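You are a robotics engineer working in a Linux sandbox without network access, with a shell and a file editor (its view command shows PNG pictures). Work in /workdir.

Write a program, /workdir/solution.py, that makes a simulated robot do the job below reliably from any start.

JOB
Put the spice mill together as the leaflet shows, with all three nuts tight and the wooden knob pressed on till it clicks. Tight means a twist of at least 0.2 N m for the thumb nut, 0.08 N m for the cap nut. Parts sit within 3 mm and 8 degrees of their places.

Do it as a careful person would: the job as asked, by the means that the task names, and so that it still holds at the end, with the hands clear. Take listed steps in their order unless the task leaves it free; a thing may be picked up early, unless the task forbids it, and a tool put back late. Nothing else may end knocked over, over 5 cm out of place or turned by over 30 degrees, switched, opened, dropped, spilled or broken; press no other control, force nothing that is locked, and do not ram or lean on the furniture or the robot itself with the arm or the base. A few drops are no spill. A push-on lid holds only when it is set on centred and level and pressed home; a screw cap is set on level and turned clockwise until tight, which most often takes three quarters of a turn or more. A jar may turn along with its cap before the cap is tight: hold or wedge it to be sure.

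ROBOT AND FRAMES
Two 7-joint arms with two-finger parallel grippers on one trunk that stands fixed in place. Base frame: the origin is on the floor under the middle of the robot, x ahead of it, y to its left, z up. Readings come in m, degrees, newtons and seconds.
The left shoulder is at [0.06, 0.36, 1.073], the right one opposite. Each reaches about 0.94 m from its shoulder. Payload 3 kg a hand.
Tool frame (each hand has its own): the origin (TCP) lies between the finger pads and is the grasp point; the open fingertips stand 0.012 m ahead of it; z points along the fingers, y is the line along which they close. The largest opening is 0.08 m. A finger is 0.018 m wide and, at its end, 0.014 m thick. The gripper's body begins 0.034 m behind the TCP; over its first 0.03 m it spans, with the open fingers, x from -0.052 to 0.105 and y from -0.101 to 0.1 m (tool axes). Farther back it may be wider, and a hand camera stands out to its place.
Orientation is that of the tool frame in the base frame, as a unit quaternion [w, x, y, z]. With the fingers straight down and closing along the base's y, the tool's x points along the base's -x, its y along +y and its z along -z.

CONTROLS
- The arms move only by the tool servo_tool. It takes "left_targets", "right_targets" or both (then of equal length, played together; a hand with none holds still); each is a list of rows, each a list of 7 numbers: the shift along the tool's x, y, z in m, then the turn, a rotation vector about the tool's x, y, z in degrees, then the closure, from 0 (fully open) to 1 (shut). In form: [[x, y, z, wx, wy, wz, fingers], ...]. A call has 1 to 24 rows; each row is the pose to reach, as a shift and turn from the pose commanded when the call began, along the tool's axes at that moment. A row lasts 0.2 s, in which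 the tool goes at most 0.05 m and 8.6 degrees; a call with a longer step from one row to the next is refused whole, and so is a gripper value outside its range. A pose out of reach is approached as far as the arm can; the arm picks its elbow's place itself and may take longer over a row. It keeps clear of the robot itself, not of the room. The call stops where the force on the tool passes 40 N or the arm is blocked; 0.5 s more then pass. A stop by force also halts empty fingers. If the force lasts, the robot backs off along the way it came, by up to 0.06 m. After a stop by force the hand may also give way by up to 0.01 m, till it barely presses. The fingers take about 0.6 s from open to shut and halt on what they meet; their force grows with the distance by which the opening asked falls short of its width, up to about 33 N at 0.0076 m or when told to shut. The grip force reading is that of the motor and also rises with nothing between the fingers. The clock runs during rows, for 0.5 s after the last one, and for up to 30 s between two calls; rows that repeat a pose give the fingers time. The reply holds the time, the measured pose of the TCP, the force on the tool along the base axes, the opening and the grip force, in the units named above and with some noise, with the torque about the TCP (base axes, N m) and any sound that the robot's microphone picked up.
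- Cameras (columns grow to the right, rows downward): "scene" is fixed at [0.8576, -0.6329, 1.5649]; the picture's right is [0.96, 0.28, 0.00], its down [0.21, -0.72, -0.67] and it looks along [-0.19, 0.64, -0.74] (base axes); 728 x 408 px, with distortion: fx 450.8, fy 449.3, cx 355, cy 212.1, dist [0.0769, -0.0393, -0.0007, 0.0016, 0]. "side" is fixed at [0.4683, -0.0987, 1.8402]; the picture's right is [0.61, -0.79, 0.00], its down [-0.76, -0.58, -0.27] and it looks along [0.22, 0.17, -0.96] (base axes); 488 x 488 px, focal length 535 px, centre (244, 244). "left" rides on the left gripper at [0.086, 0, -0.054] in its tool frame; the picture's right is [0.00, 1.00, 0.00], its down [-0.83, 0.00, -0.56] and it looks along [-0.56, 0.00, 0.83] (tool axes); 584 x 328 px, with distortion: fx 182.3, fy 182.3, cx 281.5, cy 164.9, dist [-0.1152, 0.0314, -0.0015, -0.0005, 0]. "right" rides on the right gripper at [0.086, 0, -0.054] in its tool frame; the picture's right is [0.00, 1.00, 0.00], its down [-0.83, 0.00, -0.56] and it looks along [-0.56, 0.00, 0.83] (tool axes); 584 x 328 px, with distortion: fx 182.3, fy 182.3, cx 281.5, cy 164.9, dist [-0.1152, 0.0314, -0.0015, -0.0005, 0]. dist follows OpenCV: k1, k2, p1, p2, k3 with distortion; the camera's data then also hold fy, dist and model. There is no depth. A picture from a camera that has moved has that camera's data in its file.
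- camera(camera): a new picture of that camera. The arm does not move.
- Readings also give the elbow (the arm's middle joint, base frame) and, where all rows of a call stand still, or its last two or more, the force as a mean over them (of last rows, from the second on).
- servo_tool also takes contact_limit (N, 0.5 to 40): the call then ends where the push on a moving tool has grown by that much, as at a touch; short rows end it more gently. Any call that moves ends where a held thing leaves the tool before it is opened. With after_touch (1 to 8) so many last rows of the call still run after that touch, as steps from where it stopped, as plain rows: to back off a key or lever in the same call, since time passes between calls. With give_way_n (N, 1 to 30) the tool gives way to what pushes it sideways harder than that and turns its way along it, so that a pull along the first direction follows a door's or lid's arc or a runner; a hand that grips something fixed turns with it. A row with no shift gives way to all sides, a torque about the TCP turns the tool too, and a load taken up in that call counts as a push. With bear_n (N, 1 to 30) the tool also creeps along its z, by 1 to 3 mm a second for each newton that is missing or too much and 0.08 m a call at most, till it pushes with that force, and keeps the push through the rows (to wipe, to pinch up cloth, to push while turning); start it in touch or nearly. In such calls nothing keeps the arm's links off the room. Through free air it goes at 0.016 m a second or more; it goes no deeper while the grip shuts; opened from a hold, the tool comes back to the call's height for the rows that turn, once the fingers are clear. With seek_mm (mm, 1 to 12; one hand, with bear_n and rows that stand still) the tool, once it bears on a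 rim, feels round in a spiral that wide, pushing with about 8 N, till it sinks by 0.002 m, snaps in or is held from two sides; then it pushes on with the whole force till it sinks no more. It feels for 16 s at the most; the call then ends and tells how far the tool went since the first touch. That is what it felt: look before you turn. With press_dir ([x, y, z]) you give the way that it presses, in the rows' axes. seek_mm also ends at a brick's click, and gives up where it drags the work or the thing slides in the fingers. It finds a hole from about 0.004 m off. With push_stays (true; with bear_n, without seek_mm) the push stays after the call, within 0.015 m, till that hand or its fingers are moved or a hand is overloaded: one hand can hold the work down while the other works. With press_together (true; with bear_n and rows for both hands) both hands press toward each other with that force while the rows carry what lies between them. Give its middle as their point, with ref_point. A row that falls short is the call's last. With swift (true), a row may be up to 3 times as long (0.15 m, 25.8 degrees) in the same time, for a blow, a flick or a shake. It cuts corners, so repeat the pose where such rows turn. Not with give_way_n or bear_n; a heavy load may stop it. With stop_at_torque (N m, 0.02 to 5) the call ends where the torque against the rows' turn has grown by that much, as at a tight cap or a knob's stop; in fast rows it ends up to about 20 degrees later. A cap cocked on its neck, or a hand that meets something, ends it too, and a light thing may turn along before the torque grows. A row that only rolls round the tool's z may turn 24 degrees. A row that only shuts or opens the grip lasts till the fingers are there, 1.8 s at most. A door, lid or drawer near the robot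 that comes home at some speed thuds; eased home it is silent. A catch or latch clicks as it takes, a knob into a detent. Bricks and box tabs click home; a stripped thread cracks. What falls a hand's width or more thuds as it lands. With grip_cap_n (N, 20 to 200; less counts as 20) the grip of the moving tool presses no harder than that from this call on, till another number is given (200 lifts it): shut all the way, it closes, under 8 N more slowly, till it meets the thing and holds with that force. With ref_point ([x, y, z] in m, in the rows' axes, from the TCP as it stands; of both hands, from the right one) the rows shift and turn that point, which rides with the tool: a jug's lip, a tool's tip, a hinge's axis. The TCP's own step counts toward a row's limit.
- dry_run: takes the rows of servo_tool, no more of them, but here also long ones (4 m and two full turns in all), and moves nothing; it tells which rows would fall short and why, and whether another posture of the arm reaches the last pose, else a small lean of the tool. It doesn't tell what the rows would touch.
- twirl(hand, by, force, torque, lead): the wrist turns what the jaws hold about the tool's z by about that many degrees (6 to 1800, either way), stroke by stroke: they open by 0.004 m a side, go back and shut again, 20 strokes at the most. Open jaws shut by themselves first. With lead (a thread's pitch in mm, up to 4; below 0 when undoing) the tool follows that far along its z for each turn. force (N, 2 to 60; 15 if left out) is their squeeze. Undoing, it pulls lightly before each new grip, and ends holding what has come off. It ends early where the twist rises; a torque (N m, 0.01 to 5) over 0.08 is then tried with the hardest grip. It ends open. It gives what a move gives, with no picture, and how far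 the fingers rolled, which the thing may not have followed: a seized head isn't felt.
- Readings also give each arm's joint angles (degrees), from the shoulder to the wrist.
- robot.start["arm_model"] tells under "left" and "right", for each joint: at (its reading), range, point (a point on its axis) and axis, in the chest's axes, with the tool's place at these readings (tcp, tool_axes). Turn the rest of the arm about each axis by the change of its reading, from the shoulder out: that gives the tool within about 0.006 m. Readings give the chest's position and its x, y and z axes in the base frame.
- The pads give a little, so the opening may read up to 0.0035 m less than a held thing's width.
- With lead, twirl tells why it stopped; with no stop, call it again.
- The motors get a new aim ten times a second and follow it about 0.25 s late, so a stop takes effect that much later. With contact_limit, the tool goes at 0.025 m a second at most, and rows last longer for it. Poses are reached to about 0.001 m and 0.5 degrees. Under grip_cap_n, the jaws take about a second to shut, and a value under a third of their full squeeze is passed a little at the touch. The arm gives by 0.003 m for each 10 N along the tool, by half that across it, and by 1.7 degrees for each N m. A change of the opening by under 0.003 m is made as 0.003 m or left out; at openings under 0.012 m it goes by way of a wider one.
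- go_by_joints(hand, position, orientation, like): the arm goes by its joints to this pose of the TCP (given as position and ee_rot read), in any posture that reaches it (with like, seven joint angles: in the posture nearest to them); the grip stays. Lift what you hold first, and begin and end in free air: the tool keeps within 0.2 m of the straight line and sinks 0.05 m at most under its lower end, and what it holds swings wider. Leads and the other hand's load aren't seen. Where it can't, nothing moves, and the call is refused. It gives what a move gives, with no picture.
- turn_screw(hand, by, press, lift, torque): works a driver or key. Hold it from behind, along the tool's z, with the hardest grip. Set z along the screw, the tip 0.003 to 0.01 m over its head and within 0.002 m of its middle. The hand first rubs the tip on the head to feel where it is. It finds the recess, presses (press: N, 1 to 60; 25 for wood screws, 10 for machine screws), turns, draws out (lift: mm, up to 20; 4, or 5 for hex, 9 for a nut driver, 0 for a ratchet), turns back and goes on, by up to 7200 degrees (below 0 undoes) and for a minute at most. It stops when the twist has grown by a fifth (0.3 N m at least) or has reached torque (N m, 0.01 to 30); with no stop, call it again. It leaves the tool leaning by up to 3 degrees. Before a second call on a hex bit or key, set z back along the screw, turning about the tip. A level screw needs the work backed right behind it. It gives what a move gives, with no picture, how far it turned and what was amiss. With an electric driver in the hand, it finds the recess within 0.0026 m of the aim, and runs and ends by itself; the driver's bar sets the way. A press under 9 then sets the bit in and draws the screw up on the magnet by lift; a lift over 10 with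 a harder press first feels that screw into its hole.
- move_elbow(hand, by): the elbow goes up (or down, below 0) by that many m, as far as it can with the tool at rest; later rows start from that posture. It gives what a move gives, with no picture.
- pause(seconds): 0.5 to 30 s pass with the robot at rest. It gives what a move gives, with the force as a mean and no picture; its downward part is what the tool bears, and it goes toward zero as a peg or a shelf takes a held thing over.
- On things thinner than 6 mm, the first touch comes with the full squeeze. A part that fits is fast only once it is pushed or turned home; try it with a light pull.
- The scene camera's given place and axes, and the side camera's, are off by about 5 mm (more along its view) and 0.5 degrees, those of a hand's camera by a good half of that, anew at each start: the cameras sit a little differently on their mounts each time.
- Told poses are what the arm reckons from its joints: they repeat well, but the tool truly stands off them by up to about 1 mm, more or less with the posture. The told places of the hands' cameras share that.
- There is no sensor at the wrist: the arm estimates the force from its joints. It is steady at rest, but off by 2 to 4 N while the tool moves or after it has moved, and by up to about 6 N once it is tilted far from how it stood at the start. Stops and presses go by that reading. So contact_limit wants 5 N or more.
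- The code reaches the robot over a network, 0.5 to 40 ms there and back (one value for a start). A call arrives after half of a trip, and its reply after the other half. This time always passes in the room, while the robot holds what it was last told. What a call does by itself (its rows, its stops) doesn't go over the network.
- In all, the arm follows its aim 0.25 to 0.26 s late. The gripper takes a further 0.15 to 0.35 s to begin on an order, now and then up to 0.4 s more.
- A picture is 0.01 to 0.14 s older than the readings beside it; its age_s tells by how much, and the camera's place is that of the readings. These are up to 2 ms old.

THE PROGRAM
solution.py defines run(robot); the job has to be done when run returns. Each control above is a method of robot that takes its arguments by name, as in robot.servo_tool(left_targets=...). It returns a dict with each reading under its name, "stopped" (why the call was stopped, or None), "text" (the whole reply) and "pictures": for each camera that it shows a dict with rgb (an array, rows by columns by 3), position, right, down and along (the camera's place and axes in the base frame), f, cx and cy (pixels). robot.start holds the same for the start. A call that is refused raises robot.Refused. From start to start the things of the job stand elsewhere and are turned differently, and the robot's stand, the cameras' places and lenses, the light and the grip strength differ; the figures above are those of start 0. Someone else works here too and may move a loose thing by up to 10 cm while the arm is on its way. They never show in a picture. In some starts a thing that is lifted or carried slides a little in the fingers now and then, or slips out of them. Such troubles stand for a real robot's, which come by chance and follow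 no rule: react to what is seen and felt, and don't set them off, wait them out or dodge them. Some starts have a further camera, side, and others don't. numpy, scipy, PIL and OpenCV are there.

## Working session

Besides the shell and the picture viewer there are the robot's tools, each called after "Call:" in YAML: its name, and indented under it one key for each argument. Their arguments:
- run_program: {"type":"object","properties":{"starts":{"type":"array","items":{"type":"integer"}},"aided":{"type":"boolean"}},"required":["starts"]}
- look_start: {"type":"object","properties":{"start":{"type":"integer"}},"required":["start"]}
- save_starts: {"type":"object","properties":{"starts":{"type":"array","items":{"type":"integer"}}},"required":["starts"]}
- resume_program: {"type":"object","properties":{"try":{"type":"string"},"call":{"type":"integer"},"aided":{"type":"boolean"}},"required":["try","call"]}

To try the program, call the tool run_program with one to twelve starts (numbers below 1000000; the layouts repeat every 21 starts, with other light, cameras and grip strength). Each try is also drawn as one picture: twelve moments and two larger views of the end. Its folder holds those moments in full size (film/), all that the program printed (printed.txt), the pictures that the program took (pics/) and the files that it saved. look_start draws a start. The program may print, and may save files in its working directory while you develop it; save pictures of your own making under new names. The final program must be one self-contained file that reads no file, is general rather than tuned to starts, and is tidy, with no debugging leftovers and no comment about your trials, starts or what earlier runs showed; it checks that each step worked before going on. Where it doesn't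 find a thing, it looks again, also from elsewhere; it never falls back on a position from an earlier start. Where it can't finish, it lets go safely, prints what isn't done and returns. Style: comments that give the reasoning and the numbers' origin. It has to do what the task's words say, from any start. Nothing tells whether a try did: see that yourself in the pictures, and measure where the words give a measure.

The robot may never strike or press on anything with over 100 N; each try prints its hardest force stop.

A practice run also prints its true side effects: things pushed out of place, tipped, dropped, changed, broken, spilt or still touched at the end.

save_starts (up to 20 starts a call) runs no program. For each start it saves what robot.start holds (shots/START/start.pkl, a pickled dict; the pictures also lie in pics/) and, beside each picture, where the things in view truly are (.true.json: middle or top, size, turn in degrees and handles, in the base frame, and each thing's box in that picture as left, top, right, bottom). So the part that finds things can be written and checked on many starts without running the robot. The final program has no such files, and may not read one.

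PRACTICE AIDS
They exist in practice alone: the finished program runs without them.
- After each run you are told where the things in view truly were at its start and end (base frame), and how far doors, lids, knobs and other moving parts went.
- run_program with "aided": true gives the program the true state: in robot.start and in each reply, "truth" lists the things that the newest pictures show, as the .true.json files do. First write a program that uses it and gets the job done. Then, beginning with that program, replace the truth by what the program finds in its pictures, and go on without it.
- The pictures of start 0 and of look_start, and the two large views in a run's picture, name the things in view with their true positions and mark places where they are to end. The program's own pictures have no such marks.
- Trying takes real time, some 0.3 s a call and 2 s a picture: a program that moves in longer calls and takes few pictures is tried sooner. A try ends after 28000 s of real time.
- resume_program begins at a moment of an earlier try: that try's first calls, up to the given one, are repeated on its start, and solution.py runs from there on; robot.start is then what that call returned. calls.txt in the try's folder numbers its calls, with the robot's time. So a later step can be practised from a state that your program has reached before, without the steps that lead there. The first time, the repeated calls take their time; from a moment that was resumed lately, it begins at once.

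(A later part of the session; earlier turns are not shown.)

Call:
run_program:
  starts: [1014,1017,1006,1013]
  aided: true

```text
start 1014: the program ran to its end; ended at 1563 s after 779 calls; force stops 0; side effects: none; picture: runs/048_start1014/film.png
truly, at the start (base frame, m): mill case middle [0.777, 0.089, 0.82], turned -90.0 degrees; spice drawer middle [0.662, 0.221, 0.761], turned -85.0 degrees; mill shaft middle [0.776, 0.228, 0.813], turned -83.0 degrees; cone burr middle [0.758, 0.311, 0.752], turned -67.0 degrees; ring burr middle [0.709, 0.404, 0.75], turned -92.0 degrees; brass hopper middle [0.9, 0.318, 0.761], turned -89.0 degrees; iron bridge middle [0.857, -0.1, 0.745], turned -103.0 degrees; bronze bush middle [0.786, -0.108, 0.75], turned -94.0 degrees; spacer ring middle [0.731, -0.034, 0.746], turned -121.0 degrees; crank arm middle [0.708, -0.131, 0.753], turned -101.0 degrees; thumb nut middle [0.792, -0.202, 0.748], turned -110.0 degrees; thumb nut middle [0.857, -0.308, 0.748], turned -66.0 degrees; cap nut middle [0.717, -0.232, 0.751], turned -94.0 degrees; wooden knob middle [0.779, -0.283, 0.757], turned -108.0 degrees; shaft holder middle [0.776, 0.228, 0.753], turned -83.0 degrees
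truly, at the end (base frame, m): mill case middle [0.777, 0.089, 0.82], turned -90.0 degrees; spice drawer middle [0.753, 0.088, 0.775], turned -90.0 degrees; mill shaft middle [0.777, 0.089, 0.866], turned -30.0 degrees; cone burr middle [0.777, 0.089, 0.836], turned -31.0 degrees; ring burr middle [0.777, 0.089, 0.834], turned -150.0 degrees; brass hopper middle [0.777, 0.09, 0.858], turned -130.0 degrees; iron bridge middle [0.777, 0.089, 0.885], turned -90.0 degrees; bronze bush middle [0.777, 0.089, 0.89], turned -75.0 degrees; spacer ring middle [0.777, 0.089, 0.906], turned -126.0 degrees; crank arm middle [0.777, 0.047, 0.924], turned -90.0 degrees; thumb nut middle [0.777, 0.039, 0.897], turned -108.0 degrees; thumb nut middle [0.776, 0.139, 0.897], turned -28.0 degrees; cap nut middle [0.777, 0.089, 0.933], turned -30.0 degrees; wooden knob middle [0.777, 0.003, 0.937], turned -81.0 degrees; shaft holder middle [0.776, 0.228, 0.753], turned -83.0 degrees; star knob middle [0.67, 0.695, 0.751], turned -90.0 degrees
the spice mill is put together | mishaps 1

start 1017: the program ran to its end; ended at 1522 s after 732 calls; force stops 0; side effects: none; picture: runs/048_start1017/film.png
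truly, at the start (base frame, m): mill case middle [0.755, 0.069, 0.82], turned -78.0 degrees; spice drawer middle [0.715, 0.216, 0.761], turned -81.0 degrees; mill shaft middle [0.827, 0.252, 0.813], turned -81.0 degrees; cone burr middle [0.758, 0.294, 0.752], turned -63.0 degrees; ring burr middle [0.599, 0.306, 0.75], turned -68.0 degrees; brass hopper middle [0.873, 0.372, 0.761], turned -53.0 degrees; iron bridge middle [0.826, -0.152, 0.745], turned -89.0 degrees; bronze bush middle [0.641, -0.026, 0.75], turned -105.0 degrees; spacer ring middle [0.756, -0.172, 0.746], turned -95.0 degrees; crank arm middle [0.676, -0.133, 0.753], turned -114.0 degrees; thumb nut middle [0.768, -0.232, 0.748], turned -91.0 degrees; thumb nut middle [0.803, -0.341, 0.748], turned -78.0 degrees; cap nut middle [0.878, -0.292, 0.751], turned -114.0 degrees; wooden knob middle [0.578, -0.151, 0.757], turned -100.0 degrees
truly, at the end (base frame, m): mill case middle [0.755, 0.07, 0.82], turned -78.0 degrees; spice drawer middle [0.732, 0.065, 0.775], turned -78.0 degrees; cone burr middle [0.755, 0.07, 0.836], turned -74.0 degrees; ring burr middle [0.755, 0.07, 0.834], turned -78.0 degrees; brass hopper middle [0.756, 0.07, 0.858], turned -71.0 degrees; iron bridge middle [0.755, 0.071, 0.885], turned -79.0 degrees; bronze bush middle [0.756, 0.07, 0.89], turned -93.0 degrees; spacer ring middle [0.756, 0.07, 0.906], turned -73.0 degrees; crank arm middle [0.764, 0.029, 0.924], turned -78.0 degrees; thumb nut middle [0.765, 0.021, 0.897], turned -75.0 degrees; thumb nut middle [0.745, 0.119, 0.897], turned -70.0 degrees; cap nut middle [0.756, 0.07, 0.933], turned -60.0 degrees; wooden knob middle [0.773, -0.013, 0.937], turned -98.0 degrees; star knob middle [0.67, 0.695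, 0.751], turned -90.0 degrees; shaft holder middle [0.827, 0.252, 0.753], turned -81.0 degrees
the spice mill is put together | mishaps 1

start 1006: the program ran to its end; ended at 1749 s after 817 calls; force stops 0; side effects: none; picture: runs/048_start1006/film.png
truly, at the start (base frame, m): mill case middle [0.793, 0.077, 0.82], turned -60.0 degrees; spice drawer middle [0.705, 0.232, 0.761], turned -89.0 degrees; mill shaft middle [0.83, 0.222, 0.813], turned -88.0 degrees; cone burr middle [0.793, 0.285, 0.752], turned -82.0 degrees; ring burr middle [0.691, 0.317, 0.75], turned -123.0 degrees; brass hopper middle [0.939, 0.329, 0.761], turned -64.0 degrees; iron bridge middle [0.83, -0.116, 0.745], turned -97.0 degrees; bronze bush middle [0.732, -0.053, 0.75], turned -96.0 degrees; spacer ring middle [0.762, -0.181, 0.746], turned -89.0 degrees; crank arm middle [0.643, -0.096, 0.753], turned -84.0 degrees; thumb nut middle [0.713, -0.108, 0.748], turned -84.0 degrees; thumb nut middle [0.765, -0.266, 0.748], turned -62.0 degrees; cap nut middle [0.78, -0.317, 0.751], turned -113.0 degrees; wooden knob middle [0.591, -0.236, 0.757], turned -66.0 degrees
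truly, at the end (base frame, m): mill case middle [0.759, 0.087, 0.82], turned -61.0 degrees; spice drawer middle [0.738, 0.075, 0.775], turned -61.0 degrees; mill shaft middle [0.759, 0.087, 0.866], turned -122.0 degrees; cone burr middle [0.759, 0.087, 0.836], turned -4.0 degrees; ring burr middle [0.759, 0.087, 0.834], turned -121.0 degrees; brass hopper middle [0.759, 0.087, 0.858], turned -68.0 degrees; iron bridge middle [0.759, 0.087, 0.885], turned -61.0 degrees; bronze bush middle [0.759, 0.086, 0.89], turned -76.0 degrees; spacer ring middle [0.76, 0.086, 0.906], turned -46.0 degrees; crank arm middle [0.779, 0.049, 0.924], turned -62.0 degrees; thumb nut middle [0.735, 0.131, 0.897], turned -69.0 degrees; thumb nut middle [0.783, 0.043, 0.897], turned -9.0 degrees; cap nut middle [0.76, 0.087, 0.933], turned -84.0 degrees; wooden knob middle [0.8, 0.011, 0.937], turned -72.0 degrees; star knob middle [0.67, 0.695, 0.751], turned -90.0 degrees
the spice mill is put together | mishaps 1

start 1013: the program ran to its end; ended at 1551 s after 742 calls; force stops 0; side effects: none; picture: runs/048_start1013/film.png
truly, at the start (base frame, m): mill case middle [0.753, 0.057, 0.82], turned -62.0 degrees; spice drawer middle [0.71, 0.221, 0.761], turned -78.0 degrees; mill shaft middle [0.82, 0.206, 0.813], turned -84.0 degrees; cone burr middle [0.786, 0.339, 0.752], turned -98.0 degrees; ring burr middle [0.687, 0.362, 0.75], turned -66.0 degrees; brass hopper middle [0.923, 0.3, 0.761], turned -82.0 degrees; iron bridge middle [0.824, -0.135, 0.745], turned -97.0 degrees; bronze bush middle [0.698, -0.092, 0.75], turned -70.0 degrees; spacer ring middle [0.761, -0.154, 0.746], turned -90.0 degrees; crank arm middle [0.593, -0.068, 0.753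], turned -84.0 degrees; thumb nut middle [0.725, -0.216, 0.748], turned -115.0 degrees; thumb nut middle [0.779, -0.279, 0.748], turned -67.0 degrees; cap nut middle [0.727, -0.298, 0.751], turned -105.0 degrees; wooden knob middle [0.661, -0.181, 0.757], turned -62.0 degrees; shaft holder middle [0.82, 0.206, 0.753], turned -84.0 degrees
truly, at the end (base frame, m): mill case middle [0.743, 0.06, 0.82], turned -62.0 degrees; spice drawer middle [0.722, 0.049, 0.775], turned -62.0 degrees; mill shaft middle [0.744, 0.06, 0.866], turned -123.0 degrees; cone burr middle [0.743, 0.06, 0.836], turned -120.0 degrees; ring burr middle [0.743, 0.06, 0.834], turned -122.0 degrees; brass hopper middle [0.744, 0.06, 0.858], turned -61.0 degrees; iron bridge middle [0.743, 0.06, 0.885], turned -62.0 degrees; bronze bush middle [0.744, 0.06, 0.89], turned -44.0 degrees; spacer ring middle [0.744, 0.06, 0.906], turned -74.0 degrees; crank arm middle [0.763, 0.023, 0.924], turned -64.0 degrees; thumb nut middle [0.766, 0.016, 0.897], turned -112.0 degrees; thumb nut middle [0.72, 0.104, 0.897], turned -59.0 degrees; cap nut middle [0.744, 0.061, 0.933], turned -86.0 degrees; wooden knob middle [0.782, -0.016, 0.937], turned -64.0 degrees; star knob middle [0.67, 0.695, 0.751], turned -90.0 degrees
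the spice mill is put together | mishaps 0
```

```bash
cd /workdir && ls runs/047_start1014/pics | grep png | tail -150 | tr '\n' ' '; echo; cat runs/047_start1014/pics/$(ls runs/047_start1014/pics | grep json | tail -1) | head -50; cat src/f_find.py
```

```text
242_left.png 246_left.png 248_left.png 251_left.png 264_left.png 277_left.png 282_left.png 284_left.png 286_left.png 300_left.png 309_left.png 315_left.png 317_left.png 319_left.png 332_left.png 343_left.png 350_right.png 358_right.png 361_right.png 364_right.png 369_right.png 371_right.png 373_right.png 386_right.png 396_right.png 401_right.png 403_right.png 405_right.png 417_right.png 426_right.png 431_right.png 433_right.png 435_right.png 449_right.png 452_right.png 455_right.png 458_right.png 462_right.png 465_right.png 471_left.png 474_left.png 477_left.png 480_left.png 483_left.png 486_left.png 493_right.png 497_right.png 500_right.png 506_right.png 508_right.png 511_right.png 526_right.png 529_right.png 532_right.png 535_right.png 538_right.png 541_right.png 548_left.png 551_left.png 554_left.png 557_left.png 560_left.png 563_left.png 567_left.png 572_left.png 577_left.png 585_right.png 587_right.png 589_right.png 608_right.png 616_right.png 619_right.png 622_right.png 625_right.png 628_right.png 631_right.png 637_left.png 641_left.png 644_left.png 647_left.png 650_left.png 653_left.png 658_left.png 662_left.png 667_left.png 676_right.png 684_right.png 687_right.png 690_right.png 693_right.png 696_right.png 699_right.png 706_left.png 709_left.png 712_left.png 715_left.png 718_left.png 721_left.png 726_left.png 731_left.png 736_left.png 745_right.png 753_right.png 756_right.png 759_right.png 762_right.png 765_right.png 768_right.png 774_left.png 777_left.png 780_left.png 784_left.png 787_left.png 790_left.png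 795_left.png 800_left.png 805_left.png 813_right.png 821_right.png 824_right.png 827_right.png 830_right.png 833_right.png 836_right.png 842_left.png 845_left.png 848_left.png 851_left.png 854_left.png 857_left.png 863_left.png 868_left.png 872_left.png 879_right.png 888_right.png 892_right.png 895_right.png 898_right.png 901_right.png 904_right.png 910_left.png 913_left.png 916_left.png 919_left.png 922_left.png 925_left.png 930_left.png 935_left.png 940_left.png 948_right.png 
{"position": [0.7827, -0.0173, 0.9163], "right": [0.9849, 0.1732, -0.0024], "down": [0.1546, -0.8852, -0.4386], "along": [-0.0781, 0.4316, -0.8986], "f": 182.3, "cx": 281.5, "cy": 164.9, "fy": 182.3, "dist": [-0.1152, 0.0314, -0.0015, -0.0005, 0], "model": "radial", "age_s": 0.031}

def ramp(values, zero, one):
    return np.clip((values - zero) / (one - zero), 0, 1)


def hued(centre, width, least, most=2.0):
    return lambda hue, saturation, _: (np.exp(-0.5 * (wrap(hue - centre) / width) ** 2) * ramp(saturation, least - 0.15, least)
                                       * ramp(saturation, most + 0.2, most))


def rod(_, saturation, light):
    """Polished steel up to 11 pixels wide is as pale as the table, but has streaks lighter and darker than both its sides."""
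    grey, disc = np.log(light + 0.1), cv2.getStructuringElement(cv2.MORPH_ELLIPSE, (11, 11))
    streaks = cv2.morphologyEx(grey, cv2.MORPH_CLOSE, disc) - cv2.morphologyEx(grey, cv2.MORPH_OPEN, disc)
    return ramp(streaks, 0.1, 0.35) * ramp(saturation, 0.3, 0.18)


# How much a pixel's hue, saturation and brightness look like each material. Glints on metal are paler and yellower.
MATERIALS = {"dark wood": hued(21, 6, 0.35), "pale wood": hued(34, 5, 0.28, 0.52), "red": hued(2, 8, 0.4), "blue": hued(220, 15, 0.3),
             "brass": lambda *tones: np.maximum(hued(40, 5, 0.55)(*tones), hued(57, 7, 0.25)(*tones)),
             "bronze": lambda *tones: np.maximum(hued(22, 5, 0.4)(*tones), hued(32, 5, 0.3)(*tones) * ramp(tones[2], 0.8, 1)),
             "iron": lambda _, saturation, light: ramp(saturation, 0.3, 0.18) * ramp(light, 0.65, 0.45),
             "steel": lambda _, saturation, light: ramp(saturation, 0.25, 0.14) * ramp(abs(light - 1), 0.1, 0.3) * ramp(light, 0.15, 0.35),
             "rod": rod, "table": lambda _, saturation, light: ramp(saturation, 0.25, 0.12) * ramp(light, 0.55, 0.85)}
# The table top as far as the arms get, in cells of 2 mm.
CELL = 2.0
CELLS = np.stack(np.meshgrid(np.arange(558, 1040, CELL), np.arange(-370, 512, CELL), [TABLE], indexing="ij"), -1)[:, :, 0]


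def cells_of(points):
    return tuple(np.clip(np.rint((points[..., i] - CELLS[0, 0, i]) / CELL).astype(int), 0, CELLS.shape[i] - 1) for i in (0, 1))


def stencil(points):
    """A filter that is 1 in all over the footprint of points, and one that is so over a band round it."""
    half = int(np.hypot(*points[:, :2].T).max() / CELL) + 6
    inside = np.zeros((2 * half + 1,) * 2, np.uint8)
    inside[tuple(np.rint(points[:, :2].T / CELL).astype(int) + half)] = 1
    inside = cv2.morphologyEx(inside, cv2.MORPH_CLOSE, np.ones((3, 3), np.uint8))
    filled = np.uint8(binary_fill_holes(inside))
    band = grown(filled, 4) - grown(filled, 1)
    return np.float32(inside / inside.sum()), np.float32(band / band.sum())


class Search:
    """Looks for one part in several views, among the pixels that the (shape, pose) pairs in hiding leave open."""

    def __init__(self, views, part, hiding):
        self.views, self.part, self.hiding = views, part, hiding
        # The shaft may lie across things, and shows well on wood and brass.
        self.masked = [(shape, pose) for shape, pose in hiding if part.shape is not SHAFT or shape not in (HOLDER, DRAWER, HOPPER)]
        self.layers = [np.float32(np.dstack([MATERIALS[part.material](*view.tones), 1 - MATERIALS["table"](*view.tones), np.ones(view.rgb.shape[:2])])
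                                  * view.uncovered(self.masked)[..., None]) for view in views]

    @cached_property
    def vacant(self):
        """The cells that no known thing stands on, or leans over as the leaflet does."""
        taken = np.zeros(CELLS.shape[:2], np.uint8)
        for shape, pose in self.masked:
            for corners in shape.corners:
                cells = np.rint((pose(corners) - CELLS[0, 0])[:, 1::-1] / CELL).astype(np.int32)
                cv2.fillConvexPoly(taken, cv2.convexHull(cells), 1)
        if self.part.shape is SHAFT:  # the table's edges look like rods
            taken[:12] = taken[-12:] = taken[:, :12] = taken[:, -12:] = 1
        return taken == 0

    def swept(self, level):
        """The part's colour, and all that isn't table, laid onto a plane over the table.
        What truly lies in that plane falls onto itself from every view."""
        points, total = cv2.resize(CELLS, None, fx=0.25, fy=0.25, interpolation=cv2.INTER_AREA) + Z * level, 0
        for view, layers in zip(self.views, self.layers):
            pixels, weight = (cv2.resize(np.float32(coarse), CELLS.shape[1::-1]) for coarse in (view.project(points), view.worth(points)))
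            total = total + cv2.remap(layers, pixels, None, cv2.INTER_LINEAR) * weight[..., None]
        return (total[..., i] / (total[..., 2] + 0.05) for i in (0, 1))

    def guesses(self, rest, near):
        """Poses at the three best places for the footprint of the part at rest, each with the yaws that fit there."""
        skin = rest(self.part.shape.skin)
        colour, clutter = self.swept(np.percentile(skin[:, 2], 70))
        yaws = np.arange(0, self.part.period if rest.lean < 1 or rest.lean > 179 else 360, 10 if np.ptp(skin) > 60 else 15)
        scores = np.array([cv2.filter2D(colour, -1, inside) - 0.4 * cv2.filter2D(colour + clutter, -1, band)
                           for inside, band in (stencil(skin @ turn(Z, yaw).T) for yaw in yaws)])
        best = scores.max(0) * (self.vacant | (self.part.shape is CASE)) * (1 if near is None else np.hypot(*(CELLS - near)[..., :2].T).T < 50)
        peaks = np.argwhere((best == maximum_filter(best, 13)) & (best > max(0.03, 0.6 * best.max())))
        for i, j in sorted(peaks, key=lambda peak: -best[tuple(peak)])[:3]:
            window = np.s_[max(i - 5, 0):i + 6, max(j - 5, 0):j + 6]
            for yaw, score in zip(yaws, scores):
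                if score[window].max() > (0.5 if self.part.shape is RING and rest.lean < 1 else 0.85) * best[i, j]:
                    yield Pose.upright(CELLS[window].reshape(-1, 3)[score[window].argmax()], yaw) @ rest

    def judge(self, pose, propped=False):
        """Fit the edges from a guess; returns the merit, from 0 to 1, and the pose. Edges and colour count alike.
        A propped part's height is fitted too, and a long one's slope. That costs a little merit, and to sink into a neighbour more."""
        shape = self.part.shape
        middle, skin = pose(shape.middle), pose(shape.skin[::7])
        hiding = [(other, place) for other, place in self.hiding if flat(place.p - middle) < 200]
        worth = [view.shows(skin, hiding).mean() * view.worth(middle) for view in self.views]
        chosen = [i for i in np.argsort(worth)[-3:] if worth[i] > 0.3 * max(worth)]
        views, spins = [self.views[i] for i in chosen], self.part.period > 10 or 1 < pose.lean < 179
        # Steel is the colour of a shadow, which draws the guess aside.
        pose, quality = fit(views, shape, pose, on_top(8 if self.part.material == "steel" else 4) + [("spin", Z, 8, middle)] * spins, hiding)
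        if propped:
            along = pose.R[:, 2 if shape is SHAFT else 0]
            side = unit(np.cross(Z, along))
            pose, quality = fit(views, shape, pose, [("slide", along, 8), ("slide", side, 0), ("slide", Z, 5), *[("spin", Z, 0, middle)] * spins,
                                                     *[("spin", side, 4, middle)] * self.part.long], hiding)
        if self.part.astray:
            skin = pose(shape.skin)
            sunk = -min(0, skin[:, 2].min() - TABLE, *(other.depth(place.inverse()(skin)).min() for other, place in hiding))
            quality -= 0.06 * propped + max(sunk - 2, 0) / 20
        inside, outside = np.zeros(3), np.zeros(3)
        for i in chosen:
            mask = self.views[i].silhouette(shape, pose)
            inside += self.layers[i][mask > 0].sum(0)
            outside += self.layers[i][grown(mask, 4) > grown(mask, 1)].sum(0)
        return (quality + inside[0] / (inside[2] + 1) - outside[0] / (outside[2] + 1)) / 2, pose

    def ranked(self, rests, near=None):
        """The merits and poses of all guesses, best first."""
        def judged(guesses):
            return sorted(((*self.judge(pose, propped), propped) for pose, propped in guesses), key=lambda guess: -guess[0])

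        found = judged((pose, rest in self.part.props) for rest in rests for pose in self.guesses(rest, near))
        if self.part.shape is SHAFT and near is not None:  # its long edges fit anywhere along it, and either way round
            for _, pose, propped in found[:2]:
                along = pose.R[:, 2] * [1, 1, propped]
                ways = pose, pose.turned(unit(np.cross(Z, along)) if propped else Z, 180, pose([0, 0, 65]))
                found += judged((way.shifted(along * by), propped) for way in ways for by in range(-21, 22, 7))
        return sorted((guess[:2] for guess in found), key=lambda guess: -guess[0])

    def best(self, rests, near=None):
        return next(iter(self.ranked(rests, near)), (0, None))


def find_leaflet(views, hiding):
    """The leaflet's pose, or None: on its plane, and on no other, the print from all views falls together."""
    greys = [np.log(view.rgb.mean(2) + 10) for view in views]
    details = [(cv2.GaussianBlur(grey, (0, 0), 1.5) - cv2.GaussianBlur(grey, (0, 0), 6)) * view.uncovered(hiding) for view, grey in zip(views, greys)]

    def laid(pose, step, top):
        board = pose(np.stack(np.meshgrid(np.arange(-500, 501, step), [0], np.arange(25, top, 5.0)), -1)[0])
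        return np.array([cv2.remap(detail, np.float32(view.project(board)), None, cv2.INTER_LINEAR) for view, detail in zip(views, details)])

    def agreement(pose):
        seen = laid(pose, 5, 130)
        return (seen.sum(0) ** 2).sum() / (seen ** 2).sum()

    def standing(x, yaw):
        return Pose([x, 0, TABLE], turn(Z, yaw) @ turn(X, -LEAFLET_LEAN))

    x, yaw = max(itertools.product(range(860, 1050, 6), range(-110, -69, 3)), key=lambda option: agreement(standing(*option)))
    pose = max((standing(x + dx, yaw + by) for dx in range(-4, 5, 2) for by in (-1.5, 0, 1.5)), key=agreement)
    # Its two lowest rows of four drawings, 100 mm apart, tell where its middle is. A part beside it shows in one row at most.
    seen = laid(pose, 2, 180)
    rows = np.array_split(np.maximum(seen.sum(0) ** 2 - (seen ** 2).sum(0), 0), 2, axis=1)
    drawn = np.minimum(*(row.mean(1) for row in rows)) ** 0.25
    middle = np.convolve(drawn, 1 - np.cos(np.arange(201) * np.pi / 25), "same").argmax()
    return pose @ Pose(X * (2 * middle - 500)) if agreement(pose) > 2 else None
```

View /workdir/runs/047_start1014/film.png

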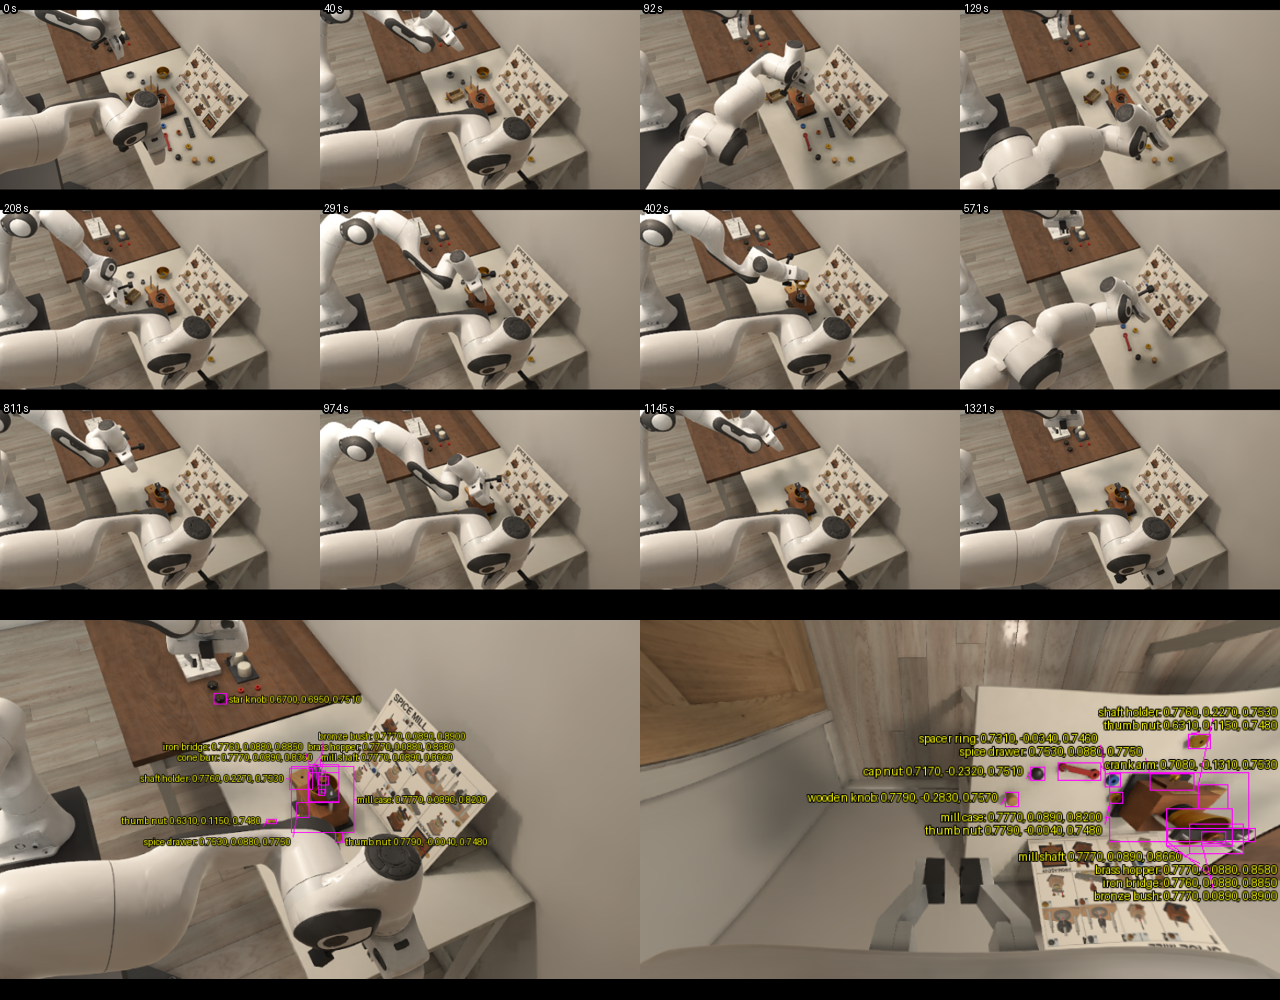

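```bash
cd /workdir && cat > mt.py <<'E'
import sys,cv2,numpy as np
out,d=sys.argv[1:3]; ims=[]
for n in sys.argv[3:]:
    im=cv2.imread(f'{d}/pics/{n}.png'); im=cv2.resize(im,(584,328)); cv2.putText(im,n,(5,20),0,0.7,(0,255,255),2); ims.append(im)
while len(ims)%3: ims.append(ims[0]*0)
cv2.imwrite(out,np.vstack([np.hstack(ims[i:i+3]) for i in range(0,len(ims),3)]))
E
python3 mt.py o.png runs/047_start1014 585_right 587_right 589_right 608_right 658_left 662_left 667_left 676_right 948_right; sed -n '400,680p' runs/047_start1014/calls.txt | awk '{printf "%s:%s:%s ", $1,$2,substr($4,1,3)}' | fold -w 220
```

```text
400:553.2:ser 401:554.4:ser 402:555.5:pau 403:556.9:ser 404:559.2:ser 405:560.9:ser 406:561.0:dry 407:563.3:ser 408:563.3:cam 409:563.4:dry 410:565.1:ser 411:565.2:cam 412:565.2:dry 413:567.1:ser 414:567.1:cam 415:567.2:
dry 416:568.8:ser 417:568.8:cam 418:568.8:dry 419:570.6:ser 420:570.6:cam 421:570.6:dry 422:573.1:ser 423:573.2:cam 424:574.7:ser 425:574.8:dry 426:578.9:ser 427:578.9:dry 428:582.1:ser 429:582.1:cam 430:582.1:dry 431:58
3.9:ser 432:583.9:cam 433:584.0:dry 434:585.7:ser 435:585.8:cam 436:585.8:dry 437:587.5:ser 438:587.5:cam 439:587.6:dry 440:589.3:ser 441:589.4:cam 442:589.4:dry 443:591.1:ser 444:591.2:cam 445:597.7:ser 446:597.8:dry 44
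7:601.1:ser 448:601.2:dry 449:605.3:ser 450:605.4:cam 451:608.4:ser 452:610.8:go_ 453:613.5:ser 454:613.5:cam 455:613.6:dry 456:615.2:ser 457:615.2:cam 458:622.1:ser 459:624.9:ser 460:626.6:go_ 461:629.0:ser 462:630.1:se
r 463:630.2:cam 464:631.9:ser 465:632.0:cam 466:633.5:ser 467:633.6:cam 468:634.3:ser 469:635.0:ser 470:635.8:ser 471:637.4:ser 472:638.9:ser 473:639.2:dry 474:641.7:ser 475:643.1:ser 476:644.1:pau 477:645.6:ser 478:647.
9:ser 479:649.4:ser 480:649.5:dry 481:653.2:ser 482:653.3:cam 483:653.3:dry 484:655.1:ser 485:655.1:cam 486:655.1:dry 487:656.9:ser 488:656.9:cam 489:657.0:dry 490:658.5:ser 491:658.5:cam 492:658.6:dry 493:660.4:ser 494:
660.4:cam 495:660.4:dry 496:662.9:ser 497:663.0:cam 498:663.7:ser 499:663.7:dry 500:667.2:ser 501:667.3:dry 502:670.4:ser 503:670.5:cam 504:670.5:dry 505:672.2:ser 506:672.3:cam 507:672.3:dry 508:674.1:ser 509:674.1:cam 
510:674.1:dry 511:675.8:ser 512:675.8:cam 513:675.9:dry 514:677.6:ser 515:677.6:cam 516:677.7:dry 517:679.6:ser 518:679.6:cam 519:686.0:ser 520:686.1:dry 521:689.9:ser 522:690.0:cam 523:690.2:dry 524:691.9:ser 525:693.4:
ser 526:694.1:ser 527:694.1:cam 528:694.3:dry 529:695.0:ser 530:696.6:ser 531:697.7:ser 532:697.7:cam 533:729.6:ser 534:729.7:dry 535:730.6:ser 536:735.5:ser 537:735.5:dry 538:739.5:ser 539:739.5:cam 540:741.3:ser 541:74
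1.3:cam 542:742.9:ser 543:742.9:cam 544:743.6:ser 545:744.4:ser 546:746.2:ser 547:747.9:ser 548:748.0:dry 549:749.2:ser 550:752.7:ser 551:753.7:ser 552:755.8:ser 553:756.9:ser 554:759.4:ser 555:760.6:ser 556:761.5:dry 55
7:763.9:ser 558:769.2:ser 559:773.7:ser 560:775.2:ser 561:775.2:cam 562:776.3:pau 563:777.4:ser 564:779.7:ser 565:781.0:ser 566:781.2:dry 567:786.7:ser 568:791.2:ser 569:791.2:cam 570:791.3:dry 571:793.0:ser 572:793.0:ca
m 573:793.1:dry 574:794.9:ser 575:795.0:cam 576:795.0:dry 577:796.5:ser 578:796.6:cam 579:796.6:dry 580:799.1:ser 581:799.1:cam 582:799.2:dry 583:800.9:ser 584:800.9:cam 585:801.7:ser 586:801.7:dry 587:805.2:ser 588:805.
2:dry 589:808.5:ser 590:808.5:cam 591:808.6:dry 592:810.5:ser 593:810.5:cam 594:810.6:dry 595:812.3:ser 596:812.3:cam 597:812.4:dry 598:814.1:ser 599:814.1:cam 600:814.1:dry 601:815.9:ser 602:815.9:cam 603:816.0:dry 604:
817.9:ser 605:817.9:cam 606:823.4:ser 607:823.7:dry 608:828.1:ser 609:829.0:ser 610:829.1:cam 611:829.2:dry 612:830.4:ser 613:831.8:ser 614:831.9:cam 615:832.0:dry 616:833.0:ser 617:834.5:ser 618:835.5:ser 619:835.5:cam 
620:867.5:ser 621:867.6:dry 622:868.6:ser 623:873.1:ser 624:873.3:dry 625:878.7:ser 626:881.2:ser 627:881.2:cam 628:882.3:pau 629:883.2:ser 630:885.5:ser 631:887.3:ser 632:887.4:dry 633:893.0:ser 634:897.5:ser 635:897.5:
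cam 636:897.6:dry 637:899.3:ser 638:899.3:cam 639:899.4:dry 640:901.1:ser 641:901.2:cam 642:901.2:dry 643:902.9:ser 644:902.9:cam 645:902.9:dry 646:904.7:ser 647:904.7:cam 648:904.7:dry 649:906.5:ser 650:906.5:cam 651:90
7.2:ser 652:907.3:dry 653:910.4:ser 654:910.5:dry 655:913.7:ser 656:913.7:cam 657:913.8:dry 658:915.5:ser 659:915.6:cam 660:915.6:dry 661:917.4:ser 662:917.4:cam 663:917.4:dry 664:919.0:ser 665:919.0:cam 666:919.0:dry 66
7:920.8:ser 668:920.8:cam 669:920.9:dry 670:922.6:ser 671:922.6:cam 672:928.4:ser 673:928.7:dry 674:933.5:ser 675:934.6:ser 676:934.6:cam 677:934.8:dry 678:935.7:ser 679:937.3:ser 680:938.4:ser 
```

View /workdir/o.png

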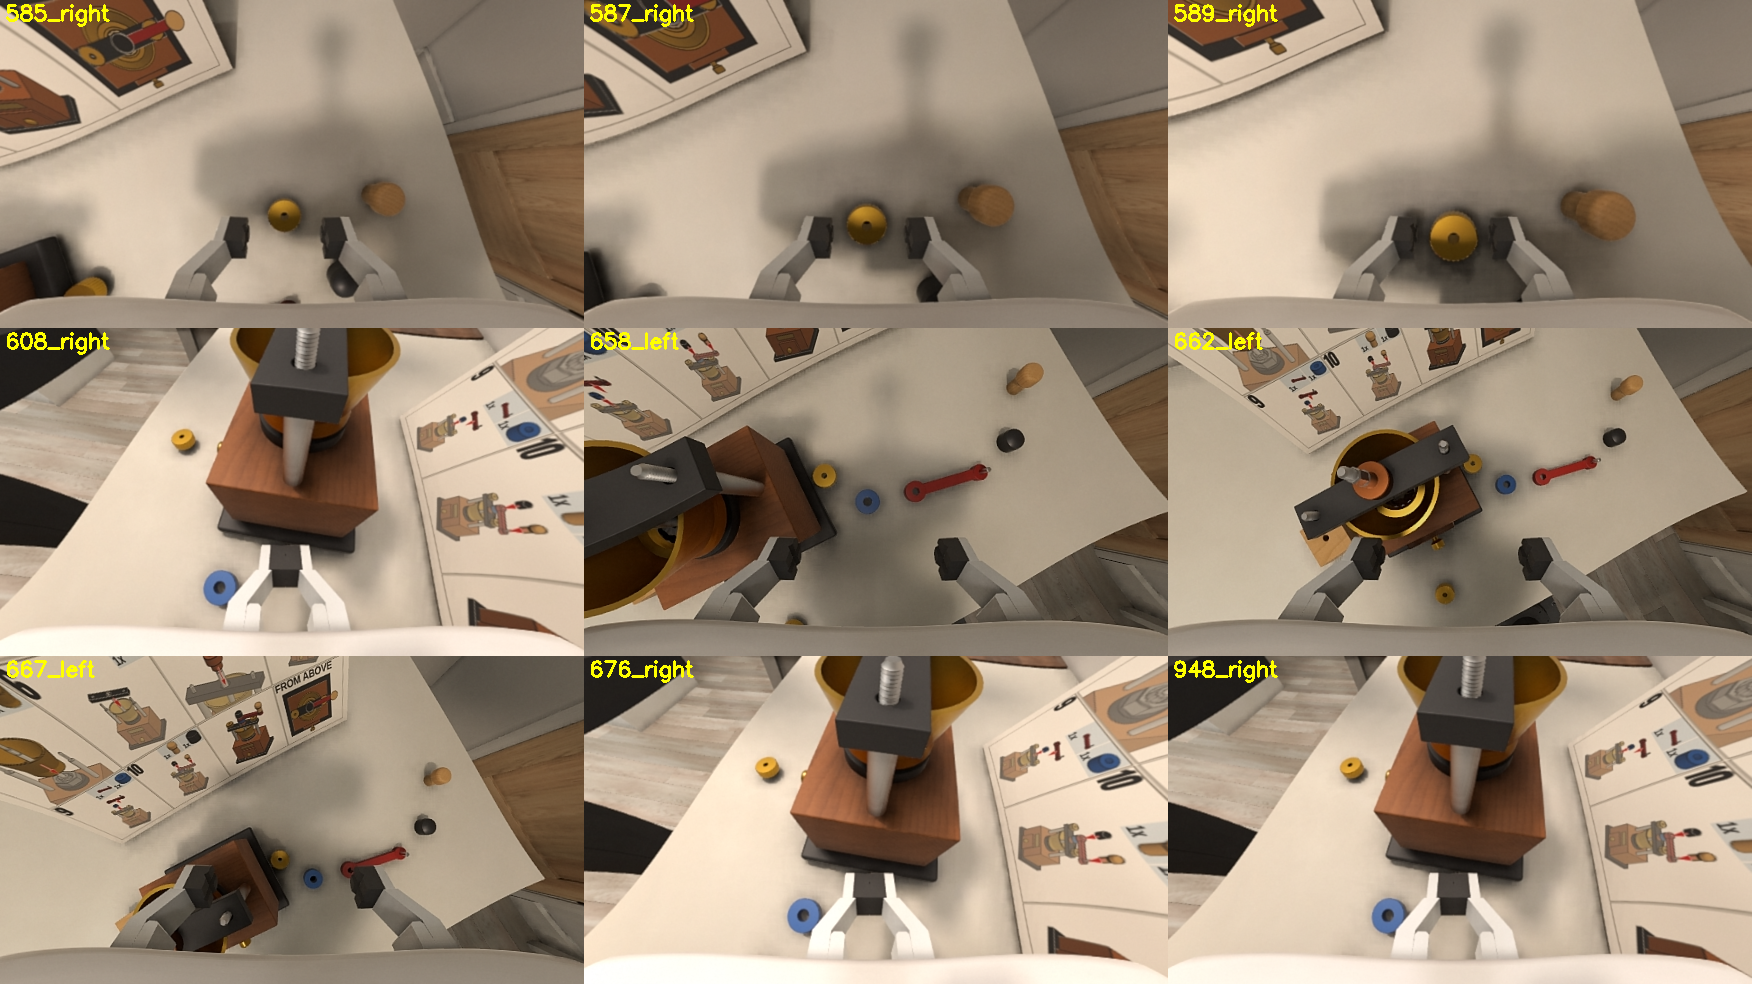

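```bash
cd /workdir && ls runs/047_start1017/pics | grep png | sort -n | tail -135 | head -60 | tr '\n' ' '; echo; grep -n pause runs/047_start1017/calls.txt; ls runs/047_start1017/film
```

```text
389_right.png 395_left.png 397_left.png 399_left.png 411_left.png 420_left.png 427_right.png 429_right.png 431_right.png 444_right.png 454_right.png 459_right.png 461_right.png 463_right.png 477_right.png 485_right.png 491_left.png 492_left.png 516_left.png 517_left.png 543_right.png 545_right.png 547_right.png 560_right.png 570_right.png 577_left.png 579_left.png 581_left.png 589_left.png 598_left.png 604_right.png 606_right.png 608_right.png 622_right.png 629_right.png 633_right.png 642_left.png 643_left.png 712_left.png 718_right.png 730_right.png 738_left.png 740_left.png 742_left.png 759_right.png 762_right.png 765_right.png 768_right.png 772_right.png 775_right.png 781_left.png 784_left.png 787_left.png 790_left.png 793_left.png 796_left.png 799_left.png 809_right.png 812_right.png 815_right.png 
87:87 113.0 s pause
696:696 1560.8 s pause
744:744 1615.2 s pause
792:792 1663.1 s pause
843:843 1716.8 s pause
893:893 1772.5 s pause
942:942 1820.6 s pause
992:992 1870.0 s pause
1042:1042 1919.5 s pause
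00_0s.png
01_41s.png
02_105s.png
03_150s.png
04_252s.png
05_386s.png
06_531s.png
07_1010s.png
08_1183s.png
09_1387s.png
10_1710s.png
11_1928s.png
```

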